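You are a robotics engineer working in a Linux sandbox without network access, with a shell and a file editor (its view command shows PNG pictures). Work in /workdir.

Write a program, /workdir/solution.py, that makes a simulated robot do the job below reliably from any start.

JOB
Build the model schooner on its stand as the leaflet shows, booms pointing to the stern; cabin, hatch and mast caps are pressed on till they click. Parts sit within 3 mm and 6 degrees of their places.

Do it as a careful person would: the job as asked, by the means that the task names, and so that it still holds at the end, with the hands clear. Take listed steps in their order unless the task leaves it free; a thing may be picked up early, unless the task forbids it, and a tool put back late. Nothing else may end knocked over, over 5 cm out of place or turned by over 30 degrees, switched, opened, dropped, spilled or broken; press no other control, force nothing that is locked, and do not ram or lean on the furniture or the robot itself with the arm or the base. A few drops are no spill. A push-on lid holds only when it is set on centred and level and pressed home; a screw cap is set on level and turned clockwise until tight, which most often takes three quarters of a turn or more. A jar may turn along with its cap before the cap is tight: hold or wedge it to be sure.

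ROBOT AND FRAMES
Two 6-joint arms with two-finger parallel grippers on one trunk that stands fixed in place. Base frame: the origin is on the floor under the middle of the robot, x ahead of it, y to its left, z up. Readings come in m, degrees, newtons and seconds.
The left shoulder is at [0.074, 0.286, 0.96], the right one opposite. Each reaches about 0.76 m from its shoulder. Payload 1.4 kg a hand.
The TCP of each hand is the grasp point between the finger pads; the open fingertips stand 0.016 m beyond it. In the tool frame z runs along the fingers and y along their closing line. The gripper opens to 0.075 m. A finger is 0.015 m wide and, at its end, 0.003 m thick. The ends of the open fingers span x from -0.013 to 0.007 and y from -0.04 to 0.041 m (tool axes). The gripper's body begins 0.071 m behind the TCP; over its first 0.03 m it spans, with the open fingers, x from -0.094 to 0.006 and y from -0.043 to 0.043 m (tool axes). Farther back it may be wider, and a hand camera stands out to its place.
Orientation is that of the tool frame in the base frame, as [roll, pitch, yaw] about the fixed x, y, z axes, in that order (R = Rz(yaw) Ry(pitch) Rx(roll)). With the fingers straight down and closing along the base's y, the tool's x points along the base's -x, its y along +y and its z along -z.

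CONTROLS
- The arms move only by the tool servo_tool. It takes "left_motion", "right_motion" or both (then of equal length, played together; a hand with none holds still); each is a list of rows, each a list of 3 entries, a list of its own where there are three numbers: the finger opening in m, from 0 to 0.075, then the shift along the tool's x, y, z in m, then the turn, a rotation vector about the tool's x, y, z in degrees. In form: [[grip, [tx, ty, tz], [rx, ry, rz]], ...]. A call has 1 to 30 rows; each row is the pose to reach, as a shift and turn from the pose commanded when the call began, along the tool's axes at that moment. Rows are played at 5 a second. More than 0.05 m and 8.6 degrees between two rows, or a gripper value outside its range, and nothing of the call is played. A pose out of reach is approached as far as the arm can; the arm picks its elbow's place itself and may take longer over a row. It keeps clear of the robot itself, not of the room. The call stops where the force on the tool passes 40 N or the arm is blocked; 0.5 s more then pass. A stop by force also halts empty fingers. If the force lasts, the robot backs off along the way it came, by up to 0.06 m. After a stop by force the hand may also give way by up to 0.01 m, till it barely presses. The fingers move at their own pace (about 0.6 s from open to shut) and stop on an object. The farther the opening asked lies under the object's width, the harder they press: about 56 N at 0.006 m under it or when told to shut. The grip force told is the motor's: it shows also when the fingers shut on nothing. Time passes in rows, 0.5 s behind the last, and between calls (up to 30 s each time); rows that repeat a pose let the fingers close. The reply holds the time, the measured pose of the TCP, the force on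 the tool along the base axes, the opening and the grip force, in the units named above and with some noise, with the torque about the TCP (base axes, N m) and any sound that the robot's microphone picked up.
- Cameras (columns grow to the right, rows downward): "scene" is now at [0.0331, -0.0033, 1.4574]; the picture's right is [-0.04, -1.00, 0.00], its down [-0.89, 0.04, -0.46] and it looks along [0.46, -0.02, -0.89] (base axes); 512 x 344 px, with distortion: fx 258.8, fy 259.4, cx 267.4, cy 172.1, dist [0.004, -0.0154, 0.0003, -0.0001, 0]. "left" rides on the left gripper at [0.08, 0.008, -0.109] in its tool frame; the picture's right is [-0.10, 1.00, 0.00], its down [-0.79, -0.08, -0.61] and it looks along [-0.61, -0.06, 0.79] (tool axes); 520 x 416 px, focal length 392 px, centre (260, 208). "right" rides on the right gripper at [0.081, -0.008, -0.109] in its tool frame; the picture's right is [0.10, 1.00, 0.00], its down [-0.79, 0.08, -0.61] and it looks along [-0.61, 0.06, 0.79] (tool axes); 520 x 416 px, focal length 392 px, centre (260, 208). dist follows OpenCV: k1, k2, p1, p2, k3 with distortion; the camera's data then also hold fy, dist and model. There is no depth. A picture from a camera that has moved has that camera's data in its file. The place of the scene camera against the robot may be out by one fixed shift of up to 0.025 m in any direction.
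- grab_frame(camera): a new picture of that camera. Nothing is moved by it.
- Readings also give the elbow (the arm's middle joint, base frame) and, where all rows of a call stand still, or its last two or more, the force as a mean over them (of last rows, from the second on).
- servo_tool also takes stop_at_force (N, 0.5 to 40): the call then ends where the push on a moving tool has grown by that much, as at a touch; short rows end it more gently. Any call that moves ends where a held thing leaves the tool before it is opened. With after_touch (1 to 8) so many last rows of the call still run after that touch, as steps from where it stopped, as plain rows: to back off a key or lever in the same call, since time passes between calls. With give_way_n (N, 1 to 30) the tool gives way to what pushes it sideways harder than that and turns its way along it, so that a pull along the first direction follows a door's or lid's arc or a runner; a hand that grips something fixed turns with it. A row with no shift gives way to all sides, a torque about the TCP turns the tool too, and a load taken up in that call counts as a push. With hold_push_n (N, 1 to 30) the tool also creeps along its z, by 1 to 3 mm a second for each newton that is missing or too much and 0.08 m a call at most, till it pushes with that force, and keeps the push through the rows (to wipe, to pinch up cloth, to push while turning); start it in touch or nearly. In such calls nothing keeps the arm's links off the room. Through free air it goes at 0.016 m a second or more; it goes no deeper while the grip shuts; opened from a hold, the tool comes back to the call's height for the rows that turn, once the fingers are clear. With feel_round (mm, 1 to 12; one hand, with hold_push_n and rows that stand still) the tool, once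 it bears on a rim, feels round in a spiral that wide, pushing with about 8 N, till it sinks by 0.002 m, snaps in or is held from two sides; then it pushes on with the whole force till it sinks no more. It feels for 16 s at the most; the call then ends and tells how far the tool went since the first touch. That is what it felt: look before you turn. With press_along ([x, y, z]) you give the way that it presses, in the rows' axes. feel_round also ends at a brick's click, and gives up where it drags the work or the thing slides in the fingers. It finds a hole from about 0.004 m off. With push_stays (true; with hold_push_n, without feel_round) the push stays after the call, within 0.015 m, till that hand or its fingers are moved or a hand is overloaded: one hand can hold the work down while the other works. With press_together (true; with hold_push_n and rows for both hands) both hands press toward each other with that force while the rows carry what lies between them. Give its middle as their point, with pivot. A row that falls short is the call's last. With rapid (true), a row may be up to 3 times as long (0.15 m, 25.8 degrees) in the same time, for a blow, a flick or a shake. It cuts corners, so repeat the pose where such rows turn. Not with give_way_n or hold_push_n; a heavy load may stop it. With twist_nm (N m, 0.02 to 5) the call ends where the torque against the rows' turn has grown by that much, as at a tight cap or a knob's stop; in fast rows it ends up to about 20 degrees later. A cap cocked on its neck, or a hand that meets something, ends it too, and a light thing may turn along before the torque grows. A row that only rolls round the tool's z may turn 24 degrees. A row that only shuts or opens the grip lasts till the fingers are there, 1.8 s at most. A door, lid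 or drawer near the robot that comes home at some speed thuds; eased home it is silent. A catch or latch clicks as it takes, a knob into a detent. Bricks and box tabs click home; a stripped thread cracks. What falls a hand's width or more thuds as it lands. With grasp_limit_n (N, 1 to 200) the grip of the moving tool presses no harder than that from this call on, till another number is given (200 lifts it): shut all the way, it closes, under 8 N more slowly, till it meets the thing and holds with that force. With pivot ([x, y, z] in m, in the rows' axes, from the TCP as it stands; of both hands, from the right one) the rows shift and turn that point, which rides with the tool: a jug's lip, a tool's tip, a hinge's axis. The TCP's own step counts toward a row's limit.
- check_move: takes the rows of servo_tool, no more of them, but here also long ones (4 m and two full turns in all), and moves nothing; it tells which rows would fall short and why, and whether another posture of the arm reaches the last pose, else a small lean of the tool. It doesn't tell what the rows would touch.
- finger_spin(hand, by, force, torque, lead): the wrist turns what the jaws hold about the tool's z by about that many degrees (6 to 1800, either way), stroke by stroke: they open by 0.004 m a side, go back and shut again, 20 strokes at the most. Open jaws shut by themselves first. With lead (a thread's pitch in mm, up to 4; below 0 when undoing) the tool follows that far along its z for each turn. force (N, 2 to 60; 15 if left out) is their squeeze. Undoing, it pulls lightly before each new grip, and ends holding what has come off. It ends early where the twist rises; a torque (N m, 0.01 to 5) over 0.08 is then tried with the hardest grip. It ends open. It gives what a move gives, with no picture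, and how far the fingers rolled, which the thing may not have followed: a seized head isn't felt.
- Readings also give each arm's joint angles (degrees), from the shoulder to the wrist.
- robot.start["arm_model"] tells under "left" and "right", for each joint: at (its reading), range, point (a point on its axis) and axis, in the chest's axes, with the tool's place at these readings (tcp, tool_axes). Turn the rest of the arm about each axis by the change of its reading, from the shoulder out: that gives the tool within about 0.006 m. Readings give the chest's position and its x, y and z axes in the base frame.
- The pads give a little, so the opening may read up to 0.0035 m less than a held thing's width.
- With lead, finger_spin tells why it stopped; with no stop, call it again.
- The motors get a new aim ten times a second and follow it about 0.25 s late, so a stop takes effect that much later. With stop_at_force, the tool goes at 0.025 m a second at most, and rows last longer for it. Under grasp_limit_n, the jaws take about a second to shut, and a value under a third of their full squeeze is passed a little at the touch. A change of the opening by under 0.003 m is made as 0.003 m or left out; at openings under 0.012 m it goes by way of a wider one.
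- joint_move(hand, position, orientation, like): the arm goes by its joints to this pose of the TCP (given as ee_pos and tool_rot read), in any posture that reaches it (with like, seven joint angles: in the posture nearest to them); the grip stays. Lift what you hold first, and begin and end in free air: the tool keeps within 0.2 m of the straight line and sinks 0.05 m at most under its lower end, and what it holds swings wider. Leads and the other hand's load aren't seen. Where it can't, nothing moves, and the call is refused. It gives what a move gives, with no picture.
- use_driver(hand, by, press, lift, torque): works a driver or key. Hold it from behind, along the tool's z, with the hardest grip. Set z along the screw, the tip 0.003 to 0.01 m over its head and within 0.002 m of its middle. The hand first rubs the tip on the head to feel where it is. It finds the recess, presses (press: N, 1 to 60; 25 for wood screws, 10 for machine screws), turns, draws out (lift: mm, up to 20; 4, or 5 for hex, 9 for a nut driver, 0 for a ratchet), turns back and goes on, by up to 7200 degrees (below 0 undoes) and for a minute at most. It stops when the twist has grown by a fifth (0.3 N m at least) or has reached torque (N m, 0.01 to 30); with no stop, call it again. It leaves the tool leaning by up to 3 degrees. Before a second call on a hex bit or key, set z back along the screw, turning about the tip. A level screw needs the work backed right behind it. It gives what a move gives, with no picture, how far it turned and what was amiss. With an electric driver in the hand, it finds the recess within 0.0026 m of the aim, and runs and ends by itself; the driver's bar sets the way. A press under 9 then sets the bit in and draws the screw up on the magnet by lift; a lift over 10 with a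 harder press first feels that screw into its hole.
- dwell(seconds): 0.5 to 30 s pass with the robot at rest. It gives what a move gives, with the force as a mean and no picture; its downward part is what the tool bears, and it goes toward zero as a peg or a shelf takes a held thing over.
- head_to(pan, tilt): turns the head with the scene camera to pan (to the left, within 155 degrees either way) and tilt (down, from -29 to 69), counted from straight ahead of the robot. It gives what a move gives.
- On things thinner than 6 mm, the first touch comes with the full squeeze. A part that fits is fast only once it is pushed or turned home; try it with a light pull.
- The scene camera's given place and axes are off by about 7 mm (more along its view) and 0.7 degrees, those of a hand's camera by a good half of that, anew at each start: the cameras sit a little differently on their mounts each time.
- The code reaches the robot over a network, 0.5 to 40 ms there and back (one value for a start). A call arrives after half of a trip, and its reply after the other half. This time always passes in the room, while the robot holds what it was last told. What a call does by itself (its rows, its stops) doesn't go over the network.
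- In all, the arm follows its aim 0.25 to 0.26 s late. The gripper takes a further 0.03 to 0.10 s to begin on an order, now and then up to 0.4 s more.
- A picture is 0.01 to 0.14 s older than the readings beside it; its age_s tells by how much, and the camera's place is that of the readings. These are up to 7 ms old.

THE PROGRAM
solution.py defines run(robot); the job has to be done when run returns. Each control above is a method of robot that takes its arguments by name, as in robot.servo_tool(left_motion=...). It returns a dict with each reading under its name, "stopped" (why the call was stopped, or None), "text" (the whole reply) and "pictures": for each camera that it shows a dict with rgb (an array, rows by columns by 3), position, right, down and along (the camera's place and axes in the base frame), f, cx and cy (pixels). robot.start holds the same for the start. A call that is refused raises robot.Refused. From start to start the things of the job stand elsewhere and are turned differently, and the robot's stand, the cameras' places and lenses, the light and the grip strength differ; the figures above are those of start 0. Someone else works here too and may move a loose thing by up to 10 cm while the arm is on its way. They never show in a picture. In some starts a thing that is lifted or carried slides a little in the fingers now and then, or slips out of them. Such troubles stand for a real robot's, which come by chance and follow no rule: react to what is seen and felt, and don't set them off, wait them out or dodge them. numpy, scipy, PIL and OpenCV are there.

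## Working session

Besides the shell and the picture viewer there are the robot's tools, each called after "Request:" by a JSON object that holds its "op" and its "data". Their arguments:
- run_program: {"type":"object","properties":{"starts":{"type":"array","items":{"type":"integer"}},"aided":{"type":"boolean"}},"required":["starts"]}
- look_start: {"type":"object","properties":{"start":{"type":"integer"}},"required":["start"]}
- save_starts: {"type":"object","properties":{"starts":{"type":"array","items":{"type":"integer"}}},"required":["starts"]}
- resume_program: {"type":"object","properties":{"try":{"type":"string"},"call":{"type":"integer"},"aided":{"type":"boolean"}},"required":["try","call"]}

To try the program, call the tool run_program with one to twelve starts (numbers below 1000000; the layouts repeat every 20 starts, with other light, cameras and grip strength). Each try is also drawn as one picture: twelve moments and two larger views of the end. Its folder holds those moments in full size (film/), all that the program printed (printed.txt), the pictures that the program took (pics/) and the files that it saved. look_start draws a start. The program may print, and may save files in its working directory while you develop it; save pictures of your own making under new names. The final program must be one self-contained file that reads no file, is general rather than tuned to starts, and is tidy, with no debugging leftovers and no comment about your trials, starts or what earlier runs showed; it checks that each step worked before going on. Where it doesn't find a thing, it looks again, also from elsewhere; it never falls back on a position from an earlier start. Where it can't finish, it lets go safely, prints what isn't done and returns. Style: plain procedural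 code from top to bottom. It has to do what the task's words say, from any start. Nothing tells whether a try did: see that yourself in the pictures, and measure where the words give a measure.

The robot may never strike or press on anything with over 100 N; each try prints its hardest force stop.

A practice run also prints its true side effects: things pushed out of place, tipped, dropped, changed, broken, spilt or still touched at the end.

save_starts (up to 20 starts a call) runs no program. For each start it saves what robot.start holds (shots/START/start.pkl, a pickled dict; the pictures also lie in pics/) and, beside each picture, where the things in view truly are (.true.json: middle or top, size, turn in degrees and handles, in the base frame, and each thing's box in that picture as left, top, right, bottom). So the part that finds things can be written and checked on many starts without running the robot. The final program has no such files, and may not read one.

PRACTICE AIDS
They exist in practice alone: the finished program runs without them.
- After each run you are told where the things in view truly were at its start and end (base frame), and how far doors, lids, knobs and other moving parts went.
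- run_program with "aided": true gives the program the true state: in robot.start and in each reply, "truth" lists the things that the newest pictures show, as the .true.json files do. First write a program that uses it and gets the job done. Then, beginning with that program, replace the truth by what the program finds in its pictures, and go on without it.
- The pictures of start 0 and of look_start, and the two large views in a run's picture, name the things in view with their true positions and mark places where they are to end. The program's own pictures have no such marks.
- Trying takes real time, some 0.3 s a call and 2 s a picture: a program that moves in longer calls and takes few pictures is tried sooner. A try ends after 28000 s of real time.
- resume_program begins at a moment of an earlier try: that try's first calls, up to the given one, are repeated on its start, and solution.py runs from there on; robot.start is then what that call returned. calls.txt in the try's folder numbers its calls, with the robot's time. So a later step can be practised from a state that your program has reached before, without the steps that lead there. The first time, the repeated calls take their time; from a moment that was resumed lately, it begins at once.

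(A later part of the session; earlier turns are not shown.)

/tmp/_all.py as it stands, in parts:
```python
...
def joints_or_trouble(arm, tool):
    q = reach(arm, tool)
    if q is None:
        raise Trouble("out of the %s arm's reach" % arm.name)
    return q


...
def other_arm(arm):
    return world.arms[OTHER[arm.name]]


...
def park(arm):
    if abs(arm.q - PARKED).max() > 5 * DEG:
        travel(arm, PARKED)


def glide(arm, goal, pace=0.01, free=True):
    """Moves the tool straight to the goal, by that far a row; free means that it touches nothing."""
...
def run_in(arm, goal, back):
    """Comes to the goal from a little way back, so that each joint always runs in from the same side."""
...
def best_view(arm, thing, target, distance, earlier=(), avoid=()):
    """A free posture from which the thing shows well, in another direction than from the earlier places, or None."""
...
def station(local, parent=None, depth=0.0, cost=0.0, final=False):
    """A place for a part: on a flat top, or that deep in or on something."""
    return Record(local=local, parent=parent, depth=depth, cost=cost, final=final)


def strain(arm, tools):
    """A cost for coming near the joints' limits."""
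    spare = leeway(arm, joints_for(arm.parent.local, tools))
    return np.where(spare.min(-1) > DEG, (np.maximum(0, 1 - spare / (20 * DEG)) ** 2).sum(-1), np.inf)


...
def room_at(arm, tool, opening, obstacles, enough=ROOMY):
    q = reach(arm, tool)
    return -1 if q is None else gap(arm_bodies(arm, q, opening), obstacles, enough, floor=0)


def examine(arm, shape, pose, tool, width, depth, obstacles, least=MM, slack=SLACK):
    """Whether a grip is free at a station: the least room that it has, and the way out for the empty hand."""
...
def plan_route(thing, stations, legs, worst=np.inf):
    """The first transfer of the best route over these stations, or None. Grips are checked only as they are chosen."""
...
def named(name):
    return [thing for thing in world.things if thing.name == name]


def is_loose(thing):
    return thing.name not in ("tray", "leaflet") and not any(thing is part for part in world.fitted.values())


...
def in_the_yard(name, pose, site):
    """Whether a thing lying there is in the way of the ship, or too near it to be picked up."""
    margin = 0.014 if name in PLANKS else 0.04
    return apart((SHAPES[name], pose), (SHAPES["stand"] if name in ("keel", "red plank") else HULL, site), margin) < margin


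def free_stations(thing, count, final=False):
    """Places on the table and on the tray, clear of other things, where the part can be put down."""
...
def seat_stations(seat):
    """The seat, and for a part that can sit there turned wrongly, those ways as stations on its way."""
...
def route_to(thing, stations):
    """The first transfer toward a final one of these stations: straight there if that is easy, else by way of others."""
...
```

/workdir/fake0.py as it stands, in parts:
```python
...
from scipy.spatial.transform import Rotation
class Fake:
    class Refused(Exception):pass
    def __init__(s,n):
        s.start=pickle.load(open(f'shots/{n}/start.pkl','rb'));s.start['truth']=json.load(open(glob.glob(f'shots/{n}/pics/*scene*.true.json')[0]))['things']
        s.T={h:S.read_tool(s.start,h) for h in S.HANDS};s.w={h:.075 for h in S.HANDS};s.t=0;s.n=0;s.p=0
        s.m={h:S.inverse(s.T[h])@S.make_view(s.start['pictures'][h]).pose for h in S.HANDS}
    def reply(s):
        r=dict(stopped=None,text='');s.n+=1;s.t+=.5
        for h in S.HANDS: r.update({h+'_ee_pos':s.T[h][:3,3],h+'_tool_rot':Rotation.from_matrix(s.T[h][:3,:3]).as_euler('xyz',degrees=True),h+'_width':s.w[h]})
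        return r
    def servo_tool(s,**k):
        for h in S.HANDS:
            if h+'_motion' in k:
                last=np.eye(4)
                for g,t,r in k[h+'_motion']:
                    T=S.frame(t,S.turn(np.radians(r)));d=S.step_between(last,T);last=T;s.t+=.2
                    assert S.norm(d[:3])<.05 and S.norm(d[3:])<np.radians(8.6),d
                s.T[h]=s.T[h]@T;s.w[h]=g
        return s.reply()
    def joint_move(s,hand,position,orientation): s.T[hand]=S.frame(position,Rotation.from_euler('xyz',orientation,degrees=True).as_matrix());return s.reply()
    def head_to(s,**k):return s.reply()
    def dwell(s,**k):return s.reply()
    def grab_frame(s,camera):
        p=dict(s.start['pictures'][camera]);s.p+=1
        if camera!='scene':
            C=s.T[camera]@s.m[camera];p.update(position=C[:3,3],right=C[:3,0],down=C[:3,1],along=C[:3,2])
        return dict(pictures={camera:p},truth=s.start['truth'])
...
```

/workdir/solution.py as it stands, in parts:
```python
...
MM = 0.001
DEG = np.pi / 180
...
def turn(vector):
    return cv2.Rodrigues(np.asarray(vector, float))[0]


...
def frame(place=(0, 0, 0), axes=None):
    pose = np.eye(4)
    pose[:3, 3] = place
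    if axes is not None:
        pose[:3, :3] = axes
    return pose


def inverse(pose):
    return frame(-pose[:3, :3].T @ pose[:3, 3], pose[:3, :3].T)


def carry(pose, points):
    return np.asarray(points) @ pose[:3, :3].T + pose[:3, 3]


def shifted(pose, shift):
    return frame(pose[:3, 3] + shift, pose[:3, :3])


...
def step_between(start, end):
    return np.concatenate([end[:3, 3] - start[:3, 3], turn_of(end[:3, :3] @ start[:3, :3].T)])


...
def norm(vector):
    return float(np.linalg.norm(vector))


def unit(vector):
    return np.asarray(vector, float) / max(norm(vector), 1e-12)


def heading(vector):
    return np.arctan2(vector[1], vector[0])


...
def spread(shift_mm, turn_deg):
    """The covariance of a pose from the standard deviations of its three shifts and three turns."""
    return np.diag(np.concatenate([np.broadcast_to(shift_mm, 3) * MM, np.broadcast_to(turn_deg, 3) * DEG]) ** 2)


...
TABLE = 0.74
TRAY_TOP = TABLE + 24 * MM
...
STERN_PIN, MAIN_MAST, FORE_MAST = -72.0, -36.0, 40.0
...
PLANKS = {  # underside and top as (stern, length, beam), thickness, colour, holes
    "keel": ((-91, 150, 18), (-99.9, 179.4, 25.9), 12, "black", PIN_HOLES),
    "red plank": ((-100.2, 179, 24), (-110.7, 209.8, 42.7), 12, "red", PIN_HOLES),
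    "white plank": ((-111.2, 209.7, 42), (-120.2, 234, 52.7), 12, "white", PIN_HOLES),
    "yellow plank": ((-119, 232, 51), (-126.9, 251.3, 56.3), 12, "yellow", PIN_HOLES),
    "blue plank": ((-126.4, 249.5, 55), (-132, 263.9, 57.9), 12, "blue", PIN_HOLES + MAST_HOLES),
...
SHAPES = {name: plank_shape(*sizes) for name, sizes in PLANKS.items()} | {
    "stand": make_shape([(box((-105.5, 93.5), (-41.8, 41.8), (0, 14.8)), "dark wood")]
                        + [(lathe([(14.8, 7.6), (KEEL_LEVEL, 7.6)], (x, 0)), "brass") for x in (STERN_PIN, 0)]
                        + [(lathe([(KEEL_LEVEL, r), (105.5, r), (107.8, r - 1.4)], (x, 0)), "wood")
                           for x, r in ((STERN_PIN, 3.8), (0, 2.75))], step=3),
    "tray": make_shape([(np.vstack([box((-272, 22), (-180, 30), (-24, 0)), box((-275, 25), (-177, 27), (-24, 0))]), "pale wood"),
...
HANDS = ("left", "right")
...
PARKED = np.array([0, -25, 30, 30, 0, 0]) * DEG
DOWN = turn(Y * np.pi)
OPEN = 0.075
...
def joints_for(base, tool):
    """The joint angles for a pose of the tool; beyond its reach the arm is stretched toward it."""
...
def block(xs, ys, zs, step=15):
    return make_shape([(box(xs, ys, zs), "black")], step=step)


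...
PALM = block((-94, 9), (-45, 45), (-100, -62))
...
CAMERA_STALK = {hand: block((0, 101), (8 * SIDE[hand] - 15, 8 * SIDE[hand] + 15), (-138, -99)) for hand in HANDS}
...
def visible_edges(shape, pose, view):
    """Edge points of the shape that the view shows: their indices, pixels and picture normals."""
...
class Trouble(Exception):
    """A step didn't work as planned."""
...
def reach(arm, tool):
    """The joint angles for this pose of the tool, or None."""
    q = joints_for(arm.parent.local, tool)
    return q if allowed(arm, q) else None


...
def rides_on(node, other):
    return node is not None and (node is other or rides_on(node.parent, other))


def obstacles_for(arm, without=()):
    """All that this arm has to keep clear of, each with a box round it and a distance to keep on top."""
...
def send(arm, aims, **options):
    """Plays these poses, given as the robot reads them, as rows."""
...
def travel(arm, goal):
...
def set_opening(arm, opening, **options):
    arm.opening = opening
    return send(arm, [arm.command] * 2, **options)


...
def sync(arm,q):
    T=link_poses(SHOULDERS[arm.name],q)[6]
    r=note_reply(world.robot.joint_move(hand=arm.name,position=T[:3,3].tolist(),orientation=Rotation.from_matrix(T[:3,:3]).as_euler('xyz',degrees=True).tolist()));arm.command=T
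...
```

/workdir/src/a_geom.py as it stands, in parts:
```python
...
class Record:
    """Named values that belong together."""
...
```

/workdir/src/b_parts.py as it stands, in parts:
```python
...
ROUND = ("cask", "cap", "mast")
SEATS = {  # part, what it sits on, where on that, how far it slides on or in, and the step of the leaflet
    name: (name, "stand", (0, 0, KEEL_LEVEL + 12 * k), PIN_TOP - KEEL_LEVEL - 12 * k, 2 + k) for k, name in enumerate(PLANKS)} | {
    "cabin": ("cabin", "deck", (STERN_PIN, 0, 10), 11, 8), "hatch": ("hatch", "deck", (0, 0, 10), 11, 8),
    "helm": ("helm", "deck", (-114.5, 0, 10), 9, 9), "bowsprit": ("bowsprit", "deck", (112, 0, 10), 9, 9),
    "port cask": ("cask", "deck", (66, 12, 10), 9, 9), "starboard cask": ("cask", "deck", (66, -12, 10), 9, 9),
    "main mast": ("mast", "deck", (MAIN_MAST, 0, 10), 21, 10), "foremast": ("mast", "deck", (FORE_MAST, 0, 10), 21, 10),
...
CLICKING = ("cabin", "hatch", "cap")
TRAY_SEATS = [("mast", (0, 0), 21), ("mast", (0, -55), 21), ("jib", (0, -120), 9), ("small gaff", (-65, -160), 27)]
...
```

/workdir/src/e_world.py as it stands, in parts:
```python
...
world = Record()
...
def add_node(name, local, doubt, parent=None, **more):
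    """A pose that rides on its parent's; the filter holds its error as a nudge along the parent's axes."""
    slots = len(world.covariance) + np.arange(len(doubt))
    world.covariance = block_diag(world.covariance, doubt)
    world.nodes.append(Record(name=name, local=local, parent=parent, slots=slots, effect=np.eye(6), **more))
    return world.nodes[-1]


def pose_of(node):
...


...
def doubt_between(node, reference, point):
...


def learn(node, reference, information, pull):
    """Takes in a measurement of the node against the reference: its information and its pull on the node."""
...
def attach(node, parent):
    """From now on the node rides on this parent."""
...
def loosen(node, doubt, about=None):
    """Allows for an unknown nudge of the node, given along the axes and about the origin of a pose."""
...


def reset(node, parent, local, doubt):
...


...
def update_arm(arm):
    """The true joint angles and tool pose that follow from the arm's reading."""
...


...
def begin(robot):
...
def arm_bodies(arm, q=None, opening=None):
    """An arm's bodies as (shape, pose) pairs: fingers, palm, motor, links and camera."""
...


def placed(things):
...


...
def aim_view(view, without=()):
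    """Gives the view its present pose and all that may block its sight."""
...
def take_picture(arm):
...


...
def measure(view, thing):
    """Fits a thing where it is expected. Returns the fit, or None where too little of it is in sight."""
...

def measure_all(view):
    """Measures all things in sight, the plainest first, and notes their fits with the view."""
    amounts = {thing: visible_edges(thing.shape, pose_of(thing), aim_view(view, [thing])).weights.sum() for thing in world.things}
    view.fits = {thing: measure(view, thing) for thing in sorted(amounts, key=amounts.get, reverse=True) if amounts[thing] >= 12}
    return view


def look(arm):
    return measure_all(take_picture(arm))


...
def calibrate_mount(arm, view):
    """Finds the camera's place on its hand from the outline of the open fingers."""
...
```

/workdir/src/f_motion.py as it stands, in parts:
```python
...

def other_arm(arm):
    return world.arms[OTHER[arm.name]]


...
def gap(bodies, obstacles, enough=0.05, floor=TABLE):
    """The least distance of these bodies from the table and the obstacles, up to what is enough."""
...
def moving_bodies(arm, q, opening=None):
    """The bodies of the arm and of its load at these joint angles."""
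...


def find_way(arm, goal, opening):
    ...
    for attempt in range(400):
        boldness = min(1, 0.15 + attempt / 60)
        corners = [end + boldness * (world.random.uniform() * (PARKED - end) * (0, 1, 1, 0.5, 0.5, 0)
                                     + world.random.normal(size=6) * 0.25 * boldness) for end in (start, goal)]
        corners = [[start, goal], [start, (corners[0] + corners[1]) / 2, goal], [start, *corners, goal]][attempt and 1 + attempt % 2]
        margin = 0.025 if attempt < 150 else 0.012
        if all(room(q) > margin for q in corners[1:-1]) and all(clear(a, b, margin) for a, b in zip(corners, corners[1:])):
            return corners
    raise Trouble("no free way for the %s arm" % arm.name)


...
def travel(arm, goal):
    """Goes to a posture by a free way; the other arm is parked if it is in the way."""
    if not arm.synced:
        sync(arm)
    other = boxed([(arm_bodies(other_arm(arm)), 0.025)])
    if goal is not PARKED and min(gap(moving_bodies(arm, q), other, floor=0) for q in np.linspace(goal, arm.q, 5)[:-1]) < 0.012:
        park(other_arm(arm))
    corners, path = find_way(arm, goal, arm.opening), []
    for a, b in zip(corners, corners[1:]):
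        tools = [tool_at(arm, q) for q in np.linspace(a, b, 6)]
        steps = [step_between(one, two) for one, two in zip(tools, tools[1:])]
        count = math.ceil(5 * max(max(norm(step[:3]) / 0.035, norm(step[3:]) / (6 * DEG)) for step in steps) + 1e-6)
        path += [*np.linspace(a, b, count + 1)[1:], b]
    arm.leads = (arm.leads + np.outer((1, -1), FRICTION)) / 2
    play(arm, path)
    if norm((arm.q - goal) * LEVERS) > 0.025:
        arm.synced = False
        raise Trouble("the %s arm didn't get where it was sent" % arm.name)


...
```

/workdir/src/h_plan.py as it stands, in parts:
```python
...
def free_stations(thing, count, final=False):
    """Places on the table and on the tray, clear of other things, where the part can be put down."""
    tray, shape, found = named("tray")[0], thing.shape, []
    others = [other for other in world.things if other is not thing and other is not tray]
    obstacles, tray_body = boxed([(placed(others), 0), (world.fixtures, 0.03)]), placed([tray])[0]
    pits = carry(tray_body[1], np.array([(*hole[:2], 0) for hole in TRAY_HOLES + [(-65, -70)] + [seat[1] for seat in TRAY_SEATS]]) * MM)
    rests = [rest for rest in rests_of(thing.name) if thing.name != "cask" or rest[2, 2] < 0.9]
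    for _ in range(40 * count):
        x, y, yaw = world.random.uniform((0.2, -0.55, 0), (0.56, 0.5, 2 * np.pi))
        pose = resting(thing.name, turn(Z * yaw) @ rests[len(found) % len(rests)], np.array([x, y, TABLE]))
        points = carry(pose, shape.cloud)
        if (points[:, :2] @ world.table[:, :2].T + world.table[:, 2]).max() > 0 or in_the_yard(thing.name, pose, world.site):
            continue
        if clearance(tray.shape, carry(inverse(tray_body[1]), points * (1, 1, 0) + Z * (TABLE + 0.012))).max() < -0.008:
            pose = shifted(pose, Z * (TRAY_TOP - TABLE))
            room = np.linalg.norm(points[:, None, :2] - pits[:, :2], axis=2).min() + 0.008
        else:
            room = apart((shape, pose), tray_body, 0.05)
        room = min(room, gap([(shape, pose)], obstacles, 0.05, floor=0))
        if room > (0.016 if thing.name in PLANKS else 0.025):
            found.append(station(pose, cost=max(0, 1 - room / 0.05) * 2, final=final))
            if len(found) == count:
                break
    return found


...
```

```bash
cd /workdir && python - <<'E'
p='src/e_world.py';s=open(p).read()
a=s.index('def measure_all');b=s.index('def look(')
s=s[:a]+'''def snapshot():
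    return world.covariance.copy(), [(node, node.local, vars(node).get("errors", np.zeros(0)).copy()) for node in world.nodes]


def restore(saved):
    world.covariance = saved[0].copy()
    for node, local, errors in saved[1]:
        node.local = local
        if node.name in HANDS:
            node.errors = errors.copy()
            update_arm(node)


def measure_all(view):
    """Measures all things in sight, the plainest first. An unsure camera tries several to begin with and keeps the best outcome."""
    amounts = {thing: visible_edges(thing.shape, pose_of(thing), aim_view(view, [thing])).weights.sum() for thing in world.things}
    order = [thing for thing in sorted(amounts, key=amounts.get, reverse=True) if amounts[thing] >= 12]
    loose = [thing for thing in order if not rides_on(thing, view.camera.parent or view.camera)]
    unsure = loose and np.trace(doubt_between(loose[0], view.camera, pose_of(loose[0])[:3, 3])[:3, :3]) > 0.008 ** 2
    before = snapshot()
    best = (0.42 * sum(amounts[thing] for thing in loose) * bool(unsure), {}, before)
    for first in loose[:4] if unsure else order[:1]:
        restore(before)
        fits = {thing: measure(view, thing) for thing in sorted(order, key=lambda thing: thing is not first)}
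        total = sum(fit.support * fit.count for fit in fits.values() if fit and fit.good)
        best = max((total, fits, snapshot()), best, key=lambda outcome: outcome[0])
    restore(best[2])
    view.fits = best[1]
    return aim_view(view)


'''+s[b:]
open(p,'w').write(s)
E
cat > src/i_work.py <<'E'
# ---------------------------------------------------------------- picking up and putting down

def tool_for(thing, place, spin, height):
    """The tool's pose with the held part that high over a station."""
    return shifted(pose_of(place) @ spin, Z * height) @ inverse(thing.local)


def widest_opening(arm, thing, tool, width):
    """The widest opening with which the hand is about as free as with the least one, and its way out."""
    obstacles, options = obstacles_for(arm, [thing], PARKED), []
    for slack in (SLACK, 0.014, 0.024):
        found = examine(arm, thing.shape, pose_of(thing), tool, width, 0, obstacles, -0.3 * MM, slack)
        if found:
            options.append((min(found.room, 0.003) + 0.03 * slack, min(OPEN, width + slack), found.out))
    if not options:
        raise Trouble("no room for the fingers at the " + thing.name)
    return max(options, key=lambda option: option[0])[1:]


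def note_grip(arm, thing, plan):
    """The part rides on the hand now, centred between the pads and turned as they press it."""
    tool = pose_of(arm)
    attach(thing, arm)
    loosen(thing, spread((0.3, 3, 0.3), (3, 0.7, 3)), tool @ frame(Z * 0.008))
    pose, across = pose_of(thing), tool[:3, 1]
    contact = carry(pose @ plan.grip, Z * 0.008)
    rows = [(*across, *np.cross(contact - pose[:3, 3], across), (tool[:3, 3] - contact) @ across)] / np.array(0.2 * MM)
    lines = [(0, 0, 0, *np.cross(line, across), -line @ across) for line in pose[:3, :3].T[plan.lines]]
    rows = np.vstack([rows, np.array(lines) / (0.6 * DEG)])
    learn(thing, arm, rows[:, :6].T @ rows[:, :6], rows[:, :6].T @ rows[:, 6])
    thing.width, thing.pinched = plan.width, arm.width


def pick(thing, plan):
    arm = plan.arm
    thing.local = thing.local @ plan.spins[0]
    arm.opening, out = widest_opening(arm, thing, pose_of(thing) @ plan.grip, plan.width)
    travel(arm, joints_or_trouble(arm, shifted(pose_of(thing) @ plan.grip, out)))
    view = look(arm)
    say("hover", thing, view)  #D
    run_in(arm, shifted(pose_of(thing) @ plan.grip, out - unit(out) * 0.01), unit(out) * 0.01)
    view = look(arm)
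    say("near", thing, view)  #D
    tool = pose_of(thing) @ plan.grip
    glide(arm, shifted(tool, unit(out) * 0.02))
    for _ in range(3):
        glide(arm, tool, 0.006)
        miss = norm(step_between(pose_of(arm), tool)[:3])
        log("  grip miss", step_between(pose_of(arm), tool) * 1000)  #D
        if miss < 1.2 * MM:
            break
        glide(arm, shifted(tool, unit(out) * 0.008))
    set_opening(arm, 0)
    log("  width", round(arm.width * 1000, 1), "of", round(plan.width * 1000, 1), "moved", step_between(tool, pose_of(arm)) * 1000)  #D
    note_grip(arm, thing, plan)
    up = Z * (thing.depth + HOVER)
    glide(arm, shifted(pose_of(arm), up if thing.depth or reach(arm, shifted(tool, up + Z * 0.004)) is not None else out * 0.7), free=False)
    thing.depth = 0
    say("lifted", thing, look(arm))  #D


def let_go(arm, thing, place, plan):
    tool = pose_of(arm)
    attach(thing, place.parent)
    opening, out = widest_opening(arm, thing, tool, thing.width)
    set_opening(arm, opening)
    thing.depth = place.depth
    loosen(thing, spread(1.0, 2))
    glide(arm, shifted(tool, out), free=False)


def put_down(thing, plan):
    arm, place, spin = plan.arm, plan.to, plan.spins[1]
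    travel(arm, joints_or_trouble(arm, tool_for(thing, place, spin, HOVER)))
    look(arm)
    run_in(arm, tool_for(thing, place, spin, 0.006), Z * 0.008)
    glide(arm, tool_for(thing, place, spin, -1.5 * MM), 0.002, free=False)
    log("  put", step_between(pose_of(place) @ spin, pose_of(thing)) * 1000)  #D
    let_go(arm, thing, place, plan)
    loosen(thing, spread(1.5, 3))
    say("put down", thing, look(arm))  #D


def entry_points(thing):
    """Where a part first meets its seat, in its own frame."""
    return np.array([(0, 0, thing.shape.corners[:, 2].min())] + [(STERN_PIN * MM, 0, 0)] * (thing.name in PLANKS))


def offset_from(thing, place):
    """How far a held part's entry is beside its seat's line, and how far over the seat."""
    offsets = carry(pose_of(thing), entry_points(thing)) - carry(pose_of(place), entry_points(thing))
    return np.linalg.norm(offsets[:, :2], axis=1).max(), offsets[:, 2].mean()


def press_down(arm, force, rows=10):
    reply = send(arm, [arm.command] * rows, hold_push_n=force, press_along=(-pose_of(arm)[2, :3]).tolist())
    log("  press", force, reply["stopped"], reply[arm.name + "_force"], [line for line in reply["text"].split("\n") if not line.startswith(("left", "right", "chest", "head", "clock"))][:3], set(reply) - KEYS)  #D
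    return reply


def insert(thing, plan):
    arm, place, spin, watcher = plan.arm, plan.to, plan.spins[1], other_arm(plan.arm)
    travel(arm, joints_or_trouble(arm, tool_for(thing, place, spin, place.depth + HOVER)))
    loosen(thing, spread((1, 0.1, 1), (0.3, 2, 0.3)), pose_of(arm))
    say("over", thing, look(arm), place.parent)  #D
    seated = tool_for(thing, place, spin, 0)
    avoid = [body for tool in (seated, shifted(seated, plan.outs[1])) for body in arm_bodies(arm, joints_for(arm.parent.local, tool))]
    target = carry(pose_of(thing), entry_points(thing).mean(0))
    posture = best_view(watcher, thing, target, 0.24, [pose_of(arm.camera)[:3, 3]], avoid)
    if posture is not None:
        watcher.opening = OPEN
        travel(watcher, posture)
        say("watch", thing, look(watcher), place.parent)  #D
    eyes = [arm] + [watcher] * (posture is not None)
    for attempt in range(4):
        for _ in range(3):
            for _ in range(3):
                run_in(arm, tool_for(thing, place, spin, place.depth + 0.003), Z * 0.01)
                log("  run in", np.array(offset_from(thing, place)) * 1000 - (0, place.depth * 1000))  #D
                if offset_from(thing, place)[0] < 0.35 * MM:
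                    break
            for eye in eyes:
                view = look(eye)
                say(eye.name, thing, view, place.parent)  #D
            log("  seen", np.array(offset_from(thing, place)) * 1000 - (0, place.depth * 1000))  #D
            if offset_from(thing, place)[0] < 0.6 * MM:
                break
        aim = place.depth - 0.007
        glide(arm, shifted(pose_of(arm), Z * (aim - offset_from(thing, place)[1])), 0.002, free=False)
        log("  entered", np.array(offset_from(thing, place)) * 1000 - (0, place.depth * 1000))  #D
        if offset_from(thing, place)[1] < place.depth - 0.0035 or thing.name in CLICKING:
            break
        glide(arm, shifted(pose_of(arm), Z * 0.012), free=False)
    else:
        raise Trouble("the %s doesn't go in" % thing.name)
    while aim > -1.5 * MM:
        aim = max(aim - 0.025, -2 * MM)
        glide(arm, tool_for(thing, place, spin, aim), 0.004, free=False)
        log("  down", np.array(offset_from(thing, place)) * 1000, aim)  #D
    if thing.name in CLICKING:
        for force in (8, 16, 28):
            press_down(arm, force)
            log("  pressed", np.array(offset_from(thing, place)) * 1000)  #D
        sync(arm)
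    let_go(arm, thing, place, plan)
    loosen(world.fitted["stand"], spread((1.5, 1.5, 0), (0, 0, 1)))
    for eye in eyes:
        view = look(eye)
        say("after " + eye.name, thing, view, place.parent)  #D
    log("  result", step_between(place.local @ spin, thing.local) * (1000, 1000, 1000, 57, 57, 57))  #D
    reset(thing, place.parent, place.local, spread(0.2, (0.3, 0.3, 0.3 if thing.name != "mast" else 0.01)))
    park(watcher)


def transfer(thing, stations):
    """Moves a part to a final one of these stations."""
    for _ in range(4):
        plan = route_to(thing, stations)
        if not plan:
            raise Trouble("no way to move the " + thing.name)
        log(thing.name, plan.arm.name, "legs", plan.legs, "value", round(plan.value, 1), "width", plan.width, "tilt", round(np.degrees(np.arccos(-(pose_of(thing) @ plan.spins[0] @ plan.grip)[2, 2]))))  #D
        pick(thing, plan)
        final = plan.to.final
        plan.to = Record(**vars(plan.to) | dict(final=True))
        plan = plan_route(thing, [station(pose_of(thing)), plan.to], 1) or plan
        (insert if plan.to.depth else put_down)(thing, plan)
        if final:
            return


def plan_drag(thing, shift):
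    """An arm and a pose of its shut fingers on top of the thing from which they can drag it that far, or None."""
    pose, options = pose_of(thing), []
    tops = carry(pose, thing.shape.skin[thing.shape.skin[:, 3:6] @ pose[2, :3] > 0.7, :3])
    off = np.linalg.norm((tops - carry(pose, thing.shape.centre))[:, :2], axis=1) + 3 * (tops[:, 2].max() - tops[:, 2])
    top = tops[off.argmin()]
    for arm in world.arms.values():
        for yaw, tilt, roll in world.random.uniform(-1, 1, (300, 3)) * (np.pi, 50 * DEG, 25 * DEG):
            axes = turn(Z * yaw) @ turn(Y * tilt) @ turn(X * roll) @ DOWN
            tips = np.array([(7, 0, 16), (-5, 0, 16)]) * MM @ axes.T
            tool = frame(top - np.average(tips, 0, np.exp(-(tips[:, 2] - tips[:, 2].min()) / MM)), axes)
            cost = max(strain(arm, shifted(tool, step)) for step in (Z * 0.01, shift - Z * 0.003))
            options.append((cost + tilt ** 2 + 2 * roll ** 2, len(options), arm, tool))
    for cost, _, arm, tool in sorted(options)[:80]:
        obstacles = obstacles_for(arm, [thing], PARKED)
        poses = [shifted(tool, step) for step in (Z * 0.01, shift / 2, shift)]
        if np.isfinite(cost) and all(room_at(arm, each, 0, obstacles) >= 0.004 for each in poses) and carry(tool, np.vstack(
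                [PALM.corners, CAMERA_STALK[arm.name].corners]))[:, 2].min() > TABLE + 0.008:
            return arm, tool
    return None


def drag(thing, shift, arm, tool):
    """Presses the fingertips lightly on a thing and slides it over the table."""
    grip = inverse(pose_of(thing)) @ tool
    arm.opening = 0.03
    travel(arm, joints_or_trouble(arm, shifted(tool, Z * 0.012 - tool[:3, 2] * 0.025)))
    say("drag", thing, look(arm))  #D
    set_opening(arm, 0)
    tool = pose_of(thing) @ grip
    run_in(arm, shifted(tool, Z * 0.005), Z * 0.006)
    glide(arm, shifted(tool, -Z * 0.002), 0.002, free=False)
    log("  touch", step_between(tool, pose_of(arm)) * 1000)  #D
    count = math.ceil(norm(shift) / 0.005)
    aims = [shifted(arm.command, shift * max(0, k) / count) for k in range(-3, count + 1)]
    reply = send(arm, aims, hold_push_n=4, press_along=(-tool[2, :3]).tolist())
    log("  dragged", step_between(tool, pose_of(arm)) * 1000, shift, reply["stopped"], reply[arm.name + "_force"])  #D
    thing.local = shifted(thing.local, (pose_of(arm) - tool)[:3, 3] * (1, 1, 0))
    glide(arm, shifted(pose_of(arm), Z * 0.012 - tool[:3, 2] * 0.025), free=False)
    loosen(thing, spread((6, 6, 0), (0, 0, 10)), frame(pose_of(thing)[:3, 3]))
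    set_opening(arm, OPEN)
    say("dragged", thing, look(arm))  #D


E
cat > devlog.py <<'E'


import pickle as _pickle, time as _time, traceback as _tb
KEYS = set()
def log(*a): print('%4.0f' % getattr(world.robot, 'clock', 0), *a)
def say(what, thing, view, *more):
    out = []
    for t in (thing, *more):
        f = view.fits.get(t)
        out.append(t.name[:6] + (' %s%.2f/%.0f s%.0f' % ('' if f.good else 'BAD ', f.support, f.count, f.surprise) if f else ' unseen'))
    bad = [t.name[:6] for t, f in view.fits.items() if f and not f.good and t is not thing]
    e = [t for t in world.robot.truth if TRUE.get(t['name']) == thing.name]
    c = carry(pose_of(thing), thing.shape.centre)
    e = min((np.array(t['centre']) - c for t in e), key=norm, default=None)
    log('  #%d' % world.robot.pics, what, *out, 'n%d' % len(view.fits), *(['bad', *bad] if bad else []), *(['err', (e * 1000).round().astype(int)] if e is not None else []))
    world.robot.shots.append(dict(n=world.robot.pics, what=what, thing=thing.name, rgb=view.rgb, pose=pose_of(view.camera), focal=view.focal, centre=view.centre,
                                  things=[(t.name, pose_of(t), t is thing) for t in world.things], arms={h: (a.parent.local, a.q, a.width) for h, a in world.arms.items()}, hand=getattr(view.camera.parent, 'name', 'scene')))
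TRUE = {'model stand':'stand','model cask':'cask','model bowsprit':'bowsprit','model cabin':'cabin','cargo hatch':'hatch','model mast':'mast','large gaff sail':'large gaff','small gaff sail':'small gaff','jib sail':'jib','model helm':'helm','black keel':'keel','red hull plank':'red plank','white hull plank':'white plank','yellow hull plank':'yellow plank','blue hull plank':'blue plank','model deck':'deck','mast cap':'cap'}
class _Log:
    def __init__(self, robot):
        self._robot, self.start, self.Refused, self.log, self.tag = robot, robot.start, robot.Refused, [], ''
        self.log.append(dict(call='start', reply=robot.start)); self.clock = 0; self.pics = 0; self.truth = []; self.shots = []
    def __getattr__(self, name):
        def call(**kw):
            reply = getattr(self._robot, name)(**kw)
            arms = getattr(world, 'arms', {})
            self.clock = reply.get('clock', self.clock)
            if name == 'grab_frame': self.pics += 1; self.truth = reply.get('truth') or []
            if name == 'joint_move' and not KEYS: KEYS.update(reply, ["left joints allow a turn about the tool's z of", "right joints allow a turn about the tool's z of"])
            self.log.append(dict(call=name, kw=kw, reply=reply, tag=self.tag, command={h: a.command.copy() for h, a in arms.items()}))
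            return reply
        return call
_run = run
def run(robot):
    np.set_printoptions(precision=1, suppress=True, linewidth=200)
    t0 = _time.time(); lg = _Log(robot)
    try: _run(lg)
    except Exception: print(_tb.format_exc()[-1200:])
    _pickle.dump(lg.log, open('log.pkl', 'wb')); _pickle.dump(lg.shots, open('shots.pkl', 'wb'))
    print('\n' * 1 + 'clock', lg.clock, 'pics', lg.pics, 'calls', len(lg.log), 'real', round(_time.time() - t0), 'cpu', round(_time.process_time()))
E
cat > exp6.py <<'E'
def true_pose(t):
    k=TRUE[t['name']];sh=SHAPES[k];R=turn(Z*t['yaw']*DEG);ti=t['tilt']
    if ti>3: R=R@(turn(Y*ti*DEG) if k in('cask',) or k=='bowsprit' and ti<20 else turn(-Y*ti*DEG) if k=='helm' else turn(X*ti*DEG))
    P=frame(t['centre']-R@sh.centre,R)
    if k=='bowsprit' and ti<20: P=shifted(P,Z*(TABLE-carry(P,sh.corners)[:,2].min()))
    if k in PLANKS or k=='stand': P[2,3]=TABLE
    return P
def add(k,P,d=0,doubt=spread((1,1,.1),(.2,.2,.7))): world.things.append(add_node(k,P,doubt,shape=SHAPES[k],depth=d))
def seed():
    for t in world.robot.truth:
        k=TRUE.get(t['name'])
        if k and k not in('mast','jib','small gaff') and len(named(k))<1+(k in ROUND) and all(norm(carry(pose_of(o),o.shape.centre)-t['centre'])>.02 for o in named(k)): add(k,true_pose(t))
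def run(robot):
    begin(robot);L,R=world.arms.values();world.fitted={};robot.truth=T=robot.start['truth']
    m=sorted([t for t in T if t['name']=='model mast'],key=lambda t:-t['centre'][1])[0]
    tray=frame([*m['centre'][:2],TRAY_TOP],turn(Z*(m['yaw']+90)*DEG));add('tray',tray)
    for k,p,d in TRAY_SEATS: add(k,tray@frame(np.array([*p,0])*MM,turn(-Z*np.pi/2)),d*MM,spread((1,1,.2),.7))
    seed();stand=world.fitted['stand']=named('stand')[0]
    world.fixtures+=[(block((680,900),(-400,500),(740,1060),40),np.eye(4)),(block((0,900),(0,50),(740,1400),40),frame(Y*max(.47,max(carry(p,s.corners)[:,1].max() for s,p in placed(world.things))+.02)))]
    for a in (L,R): park(a);calibrate_mount(a,take_picture(a))
    world.fixtures[1]=(block((720,900),(-400,500),(740,1060),40),np.eye(4))
    for a,ts in ((L,('blue plank','stand','keel')),(R,('red plank','tray','stand'))):
        for k in ts:
            t=named(k)[0];travel(a,best_view(a,t,carry(pose_of(t),t.shape.centre),.38));say('lock',t,look(a));seed()
        park(a)
    world.table=ConvexHull(np.vstack([carry(p,s.corners)[:,:2] for s,p in placed(world.things)])).equations
    c=[]
    for x,y,yaw in world.random.uniform((.36,-.1,-115),(.5,.12,-70),(300,3)):
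        s=frame((x,y,TABLE),turn(Z*yaw*DEG));n=[t for t in world.things if is_loose(t) and in_the_yard(t.name,pose_of(t),s)]
        c.append((((x-.42)/.06)**2+(y/.08)**2+((yaw+95)/25)**2+sum(3 if t.name in PLANKS else 1.5 for t in n)+100*in_the_yard('tray',tray,s),len(c),s,n))
    _,_,world.site,n=min(c);log('site',world.site[:2,3]*1000,heading(world.site[:,0])/DEG,[t.name for t in n])
    def attempt(f,*a):
        try: f(*a);return True
        except Trouble as e:
            log('TROUBLE',e)
            if any(t.parent in (L,R) for t in world.things): raise
    for t in n:
        if t.name in PLANKS or pose_of(t)[2,2]>.95: attempt(transfer,t,free_stations(t,30,True))
    attempt(transfer,stand,[station(world.site,final=True)])
    for seat,(name,base,*_) in SEATS.items():
        ts=[t for t in named(name) if is_loose(t) and pose_of(t)[2,2]>.95]
        if not ts or base not in world.fitted: continue
        t=ts[0]
        for k in range(3):
            if attempt(transfer,t,seat_stations(seat)): world.fitted[seat]=t;break
            p=pose_of(t)[:3,3];sh=unit((np.array([.38,.3*np.sign(p[1]),0])-p)*(1,1,0))*.04
            d=plan_drag(t,sh) if not t.depth else None
            if not d: break
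            attempt(drag,t,sh,*d)
        else: break
    for a in (L,R): park(a)
E
cat > fake1.py <<'E'
import sys,pickle,json,glob,numpy as np,os
import solution as S
from scipy.spatial.transform import Rotation
src=open('fake0.py').read();exec(src[src.index('class Fake'):src.index('f=Fake')].replace("stopped=None,text=''","stopped=None,text='',clock=s.t,left_force=0,right_force=0"))
def measure_all(view): view.fits={};return view
S.measure_all=measure_all;S.calibrate_mount=lambda *a:True
f=Fake(int(sys.argv[1]));os.chdir('/tmp');S.run(f)
E
export OMP_NUM_THREADS=1 OPENBLAS_NUM_THREADS=1; cat src/*.py exp6.py devlog.py > solution.py; (python fake1.py 4 > /tmp/o1 2>&1 &); python fake1.py 5 | grep -v '^ *[0-9]*   ' | tail -40; sleep 5; grep -v '^ *[0-9]*   ' /tmp/o1 | tail -40
```

```text
  37 site [470.7 -15.5] -110.28051938685527 ['bowsprit']
  37 bowsprit right legs 1 value 3.1 width 0.0101 tilt 1
  59 stand left legs 1 value 3.5 width 0.0055 tilt 43
  84 keel right legs 2 value 8.9 width 0.0259 tilt 5
 112 keel right legs 1 value 4.4 width 0.0259 tilt 22
 165 red plank right legs 1 value 3.9 width 0.0427 tilt 23
^^^^^^^^^^^^^^^^^^^
  File "/workdir/solution.py", line 1706, in attempt
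  File "/workdir/solution.py", line 1625, in transfer
  File "/workdir/solution.py", line 1577, in insert
  File "/workdir/solution.py", line 1041, in run_in
  File "/workdir/solution.py", line 980, in play
  File "/workdir/solution.py", line 965, in send
  File "/workdir/solution.py", line 1749, in call
  File "<string>", line 17, in servo_tool
AssertionError: [ 0.3  0.3  0.2 -0.9  0.8 -0.8]


clock 184.49999999999835 pics 37 calls 114 real 11 cpu 11
  44 site [481.  -41.4] -90.71505982910097 ['cask']
  44 cask right legs 1 value 5.0 width 0.0137 tilt 39
  44 TROUBLE no free way for the right arm
  44 stand right legs 1 value 3.7 width 0.0055 tilt 45
  66 keel right legs 1 value 3.9 width 0.0259 tilt 23
^^^^^^^^^^^^^^^^^^^
  File "/workdir/solution.py", line 1706, in attempt
  File "/workdir/solution.py", line 1625, in transfer
  File "/workdir/solution.py", line 1577, in insert
  File "/workdir/solution.py", line 1041, in run_in
  File "/workdir/solution.py", line 980, in play
  File "/workdir/solution.py", line 965, in send
  File "/workdir/solution.py", line 1749, in call
  File "<string>", line 17, in servo_tool
AssertionError: [ 0.3  0.3  0.2 -1.2  0.7 -1.1]


clock 89.80000000000058 pics 18 calls 52 real 13 cpu 14
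```

```bash
cd /workdir && python - <<'E'
p='src/f_motion.py';s=open(p).read()
s=s.replace('''    if goal is not PARKED and min(gap(moving_bodies(arm, q), other, floor=0) for q in np.linspace(goal, arm.q, 5)[:-1]) < 0.012:
        park(other_arm(arm))
''','''    if goal is not PARKED and not load_of(other_arm(arm)):
        if min(gap(moving_bodies(arm, q), other, floor=0) for q in np.linspace(goal, arm.q, 5)[:-1]) < 0.02:
            park(other_arm(arm))
''')
s=s.replace('''def other_arm(arm):''','''def load_of(arm):
    return next((thing for thing in world.things if thing.parent is arm), None)


def other_arm(arm):''')
s=s.replace('''    raise Trouble("no free way''','''    log("no way", [round(first * 1000) for first, _ in ends], start / DEG, goal / DEG)  #D
    raise Trouble("no free way''')
open(p,'w').write(s)
E
export OMP_NUM_THREADS=1 OPENBLAS_NUM_THREADS=1; cat src/*.py exp6.py devlog.py > solution.py; (python fake1.py 4 > /tmp/o1 2>&1 &); python fake1.py 5 | grep -v '^ *[0-9][0-9]*   ' | tail -40; sleep 15; grep -v '^ *[0-9][0-9]*   ' /tmp/o1 | tail -40
```

```text
  37 site [470.7 -15.5] -110.28051938685527 ['bowsprit']
  37 bowsprit right legs 1 value 3.1 width 0.0101 tilt 1
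  59 stand left legs 1 value 3.5 width 0.0055 tilt 43
  84 keel right legs 2 value 8.9 width 0.0259 tilt 5
 112 keel right legs 1 value 4.4 width 0.0259 tilt 22
 165 red plank right legs 1 value 3.9 width 0.0427 tilt 23
 200 TROUBLE no way to move the white plank
 214 TROUBLE no way to move the white plank
 227 white plank left legs 1 value 7.0 width 0.050592 tilt 46
 258 yellow plank left legs 1 value 4.5 width 0.056299999999999996 tilt 30
 290 blue plank left legs 1 value 5.2 width 0.0579 tilt 21
 329 deck right legs 1 value 5.5 width 0.0589 tilt 48
 367 bowsprit right legs 1 value 4.6 width 0.0101 tilt 20
 401 cask right legs 1 value 3.5 width 0.0137 tilt 18
 432 cask right legs 1 value 3.8 width 0.0137 tilt 41
 459 mast right legs 1 value 3.2 width 0.0075 tilt 34
 496 mast right legs 1 value 3.1 width 0.0075 tilt 19
 535 large gaff right legs 2 value 7.6 width 0.0137 tilt 14
 560 large gaff right legs 1 value 3.3 width 0.0137 tilt 49
 599 small gaff right legs 1 value 4.0 width 0.0137 tilt 43
 643 TROUBLE no way to move the jib

clock 646.400000000008 pics 140 calls 430 real 42 cpu 42
  44 site [481.  -41.4] -90.71505982910097 ['cask']
  44 cask right legs 1 value 5.0 width 0.0137 tilt 39
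  44 no way [48, 6] [ -0.2 -25.5   4.7  35.3  -0.3   0.3] [  7.3  67.3 -31.7  64.6  38.2  73.7]
  44 TROUBLE no free way for the right arm
  44 stand right legs 1 value 3.7 width 0.0055 tilt 45
  66 keel right legs 1 value 3.9 width 0.0259 tilt 23
 102 no way [27, 48] [-54.7  23.4  54.6 -57.4  37.  -20.1] [  0. -25.   5.  35.   0.   0.]
 102 TROUBLE no free way for the left arm
 102 red plank right legs 1 value 3.9 width 0.0427 tilt 23
 102 no way [27, 48] [-54.7  23.4  54.6 -57.4  37.  -20.1] [  0. -25.   5.  35.   0.   0.]
 102 TROUBLE no free way for the left arm
 102 no way [27, 48] [-54.7  23.4  54.6 -57.4  37.  -20.1] [  0. -25.   5.  35.   0.   0.]
 102 TROUBLE no free way for the left arm
 102 red plank right legs 1 value 3.9 width 0.0427 tilt 23
 144 TROUBLE no way to move the white plank
 158 white plank left legs 2 value 10.2 width 0.052700000000000004 tilt 10
 190 white plank right legs 1 value 4.1 width 0.052700000000000004 tilt 23
 235 yellow plank left legs 1 value 4.1 width 0.056299999999999996 tilt 31
 273 no way [3, 48] [ 35.9   2.   50.  -15.3  -5.4  30.8] [  0. -25.   5.  35.   0.   0.]
 273 TROUBLE no free way for the right arm
 273 blue plank left legs 1 value 4.2 width 0.0579 tilt 31
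 309 no way [16, 48] [ 52.3  19.2  52.2 -44.4 -31.5   2. ] [  0. -25.   5.  35.   0.   0.]
 309 TROUBLE no free way for the right arm
 309 deck left legs 1 value 4.8 width 0.0589 tilt 36
 343 bowsprit right legs 1 value 7.1 width 0.068 tilt 16
```

```bash
cd /workdir; ls; wc -l src/*.py; pgrep -af fake1
```

```text
bundle.py
cal1.py
cal2.py
cal3.py
dev.py
devlog.py
diag.py
draw.py
exp.py
exp2.py
exp3.py
exp4.py
exp5.py
exp6.py
extra_models.py
fake0.py
fake1.py
fitg.py
kin.py
kin_test.py
lg.py
lib0.py
model.py
mont.py
oracle.py
pics
rect.py
replay.py
rot.py
rp.py
runs
sh.py
shots
show.py
solution.py
src
start0
t1.py
t10.py
t11.py
t12.py
t13.py
t14.py
t15.py
t16.py
t17.py
t18.py
t19.py
t2.py
t20.py
t21.py
t22.py
t23.py
t3.py
t4.py
t5.py
t6.py
t7.py
t8.py
t9.py
top.py
v
  210 src/a_geom.py
  113 src/b_parts.py
   84 src/c_arm.py
  201 src/d_vision.py
  241 src/e_world.py
  244 src/f_motion.py
  122 src/g_find.py
  250 src/h_plan.py
  214 src/i_work.py
 1679 total
```

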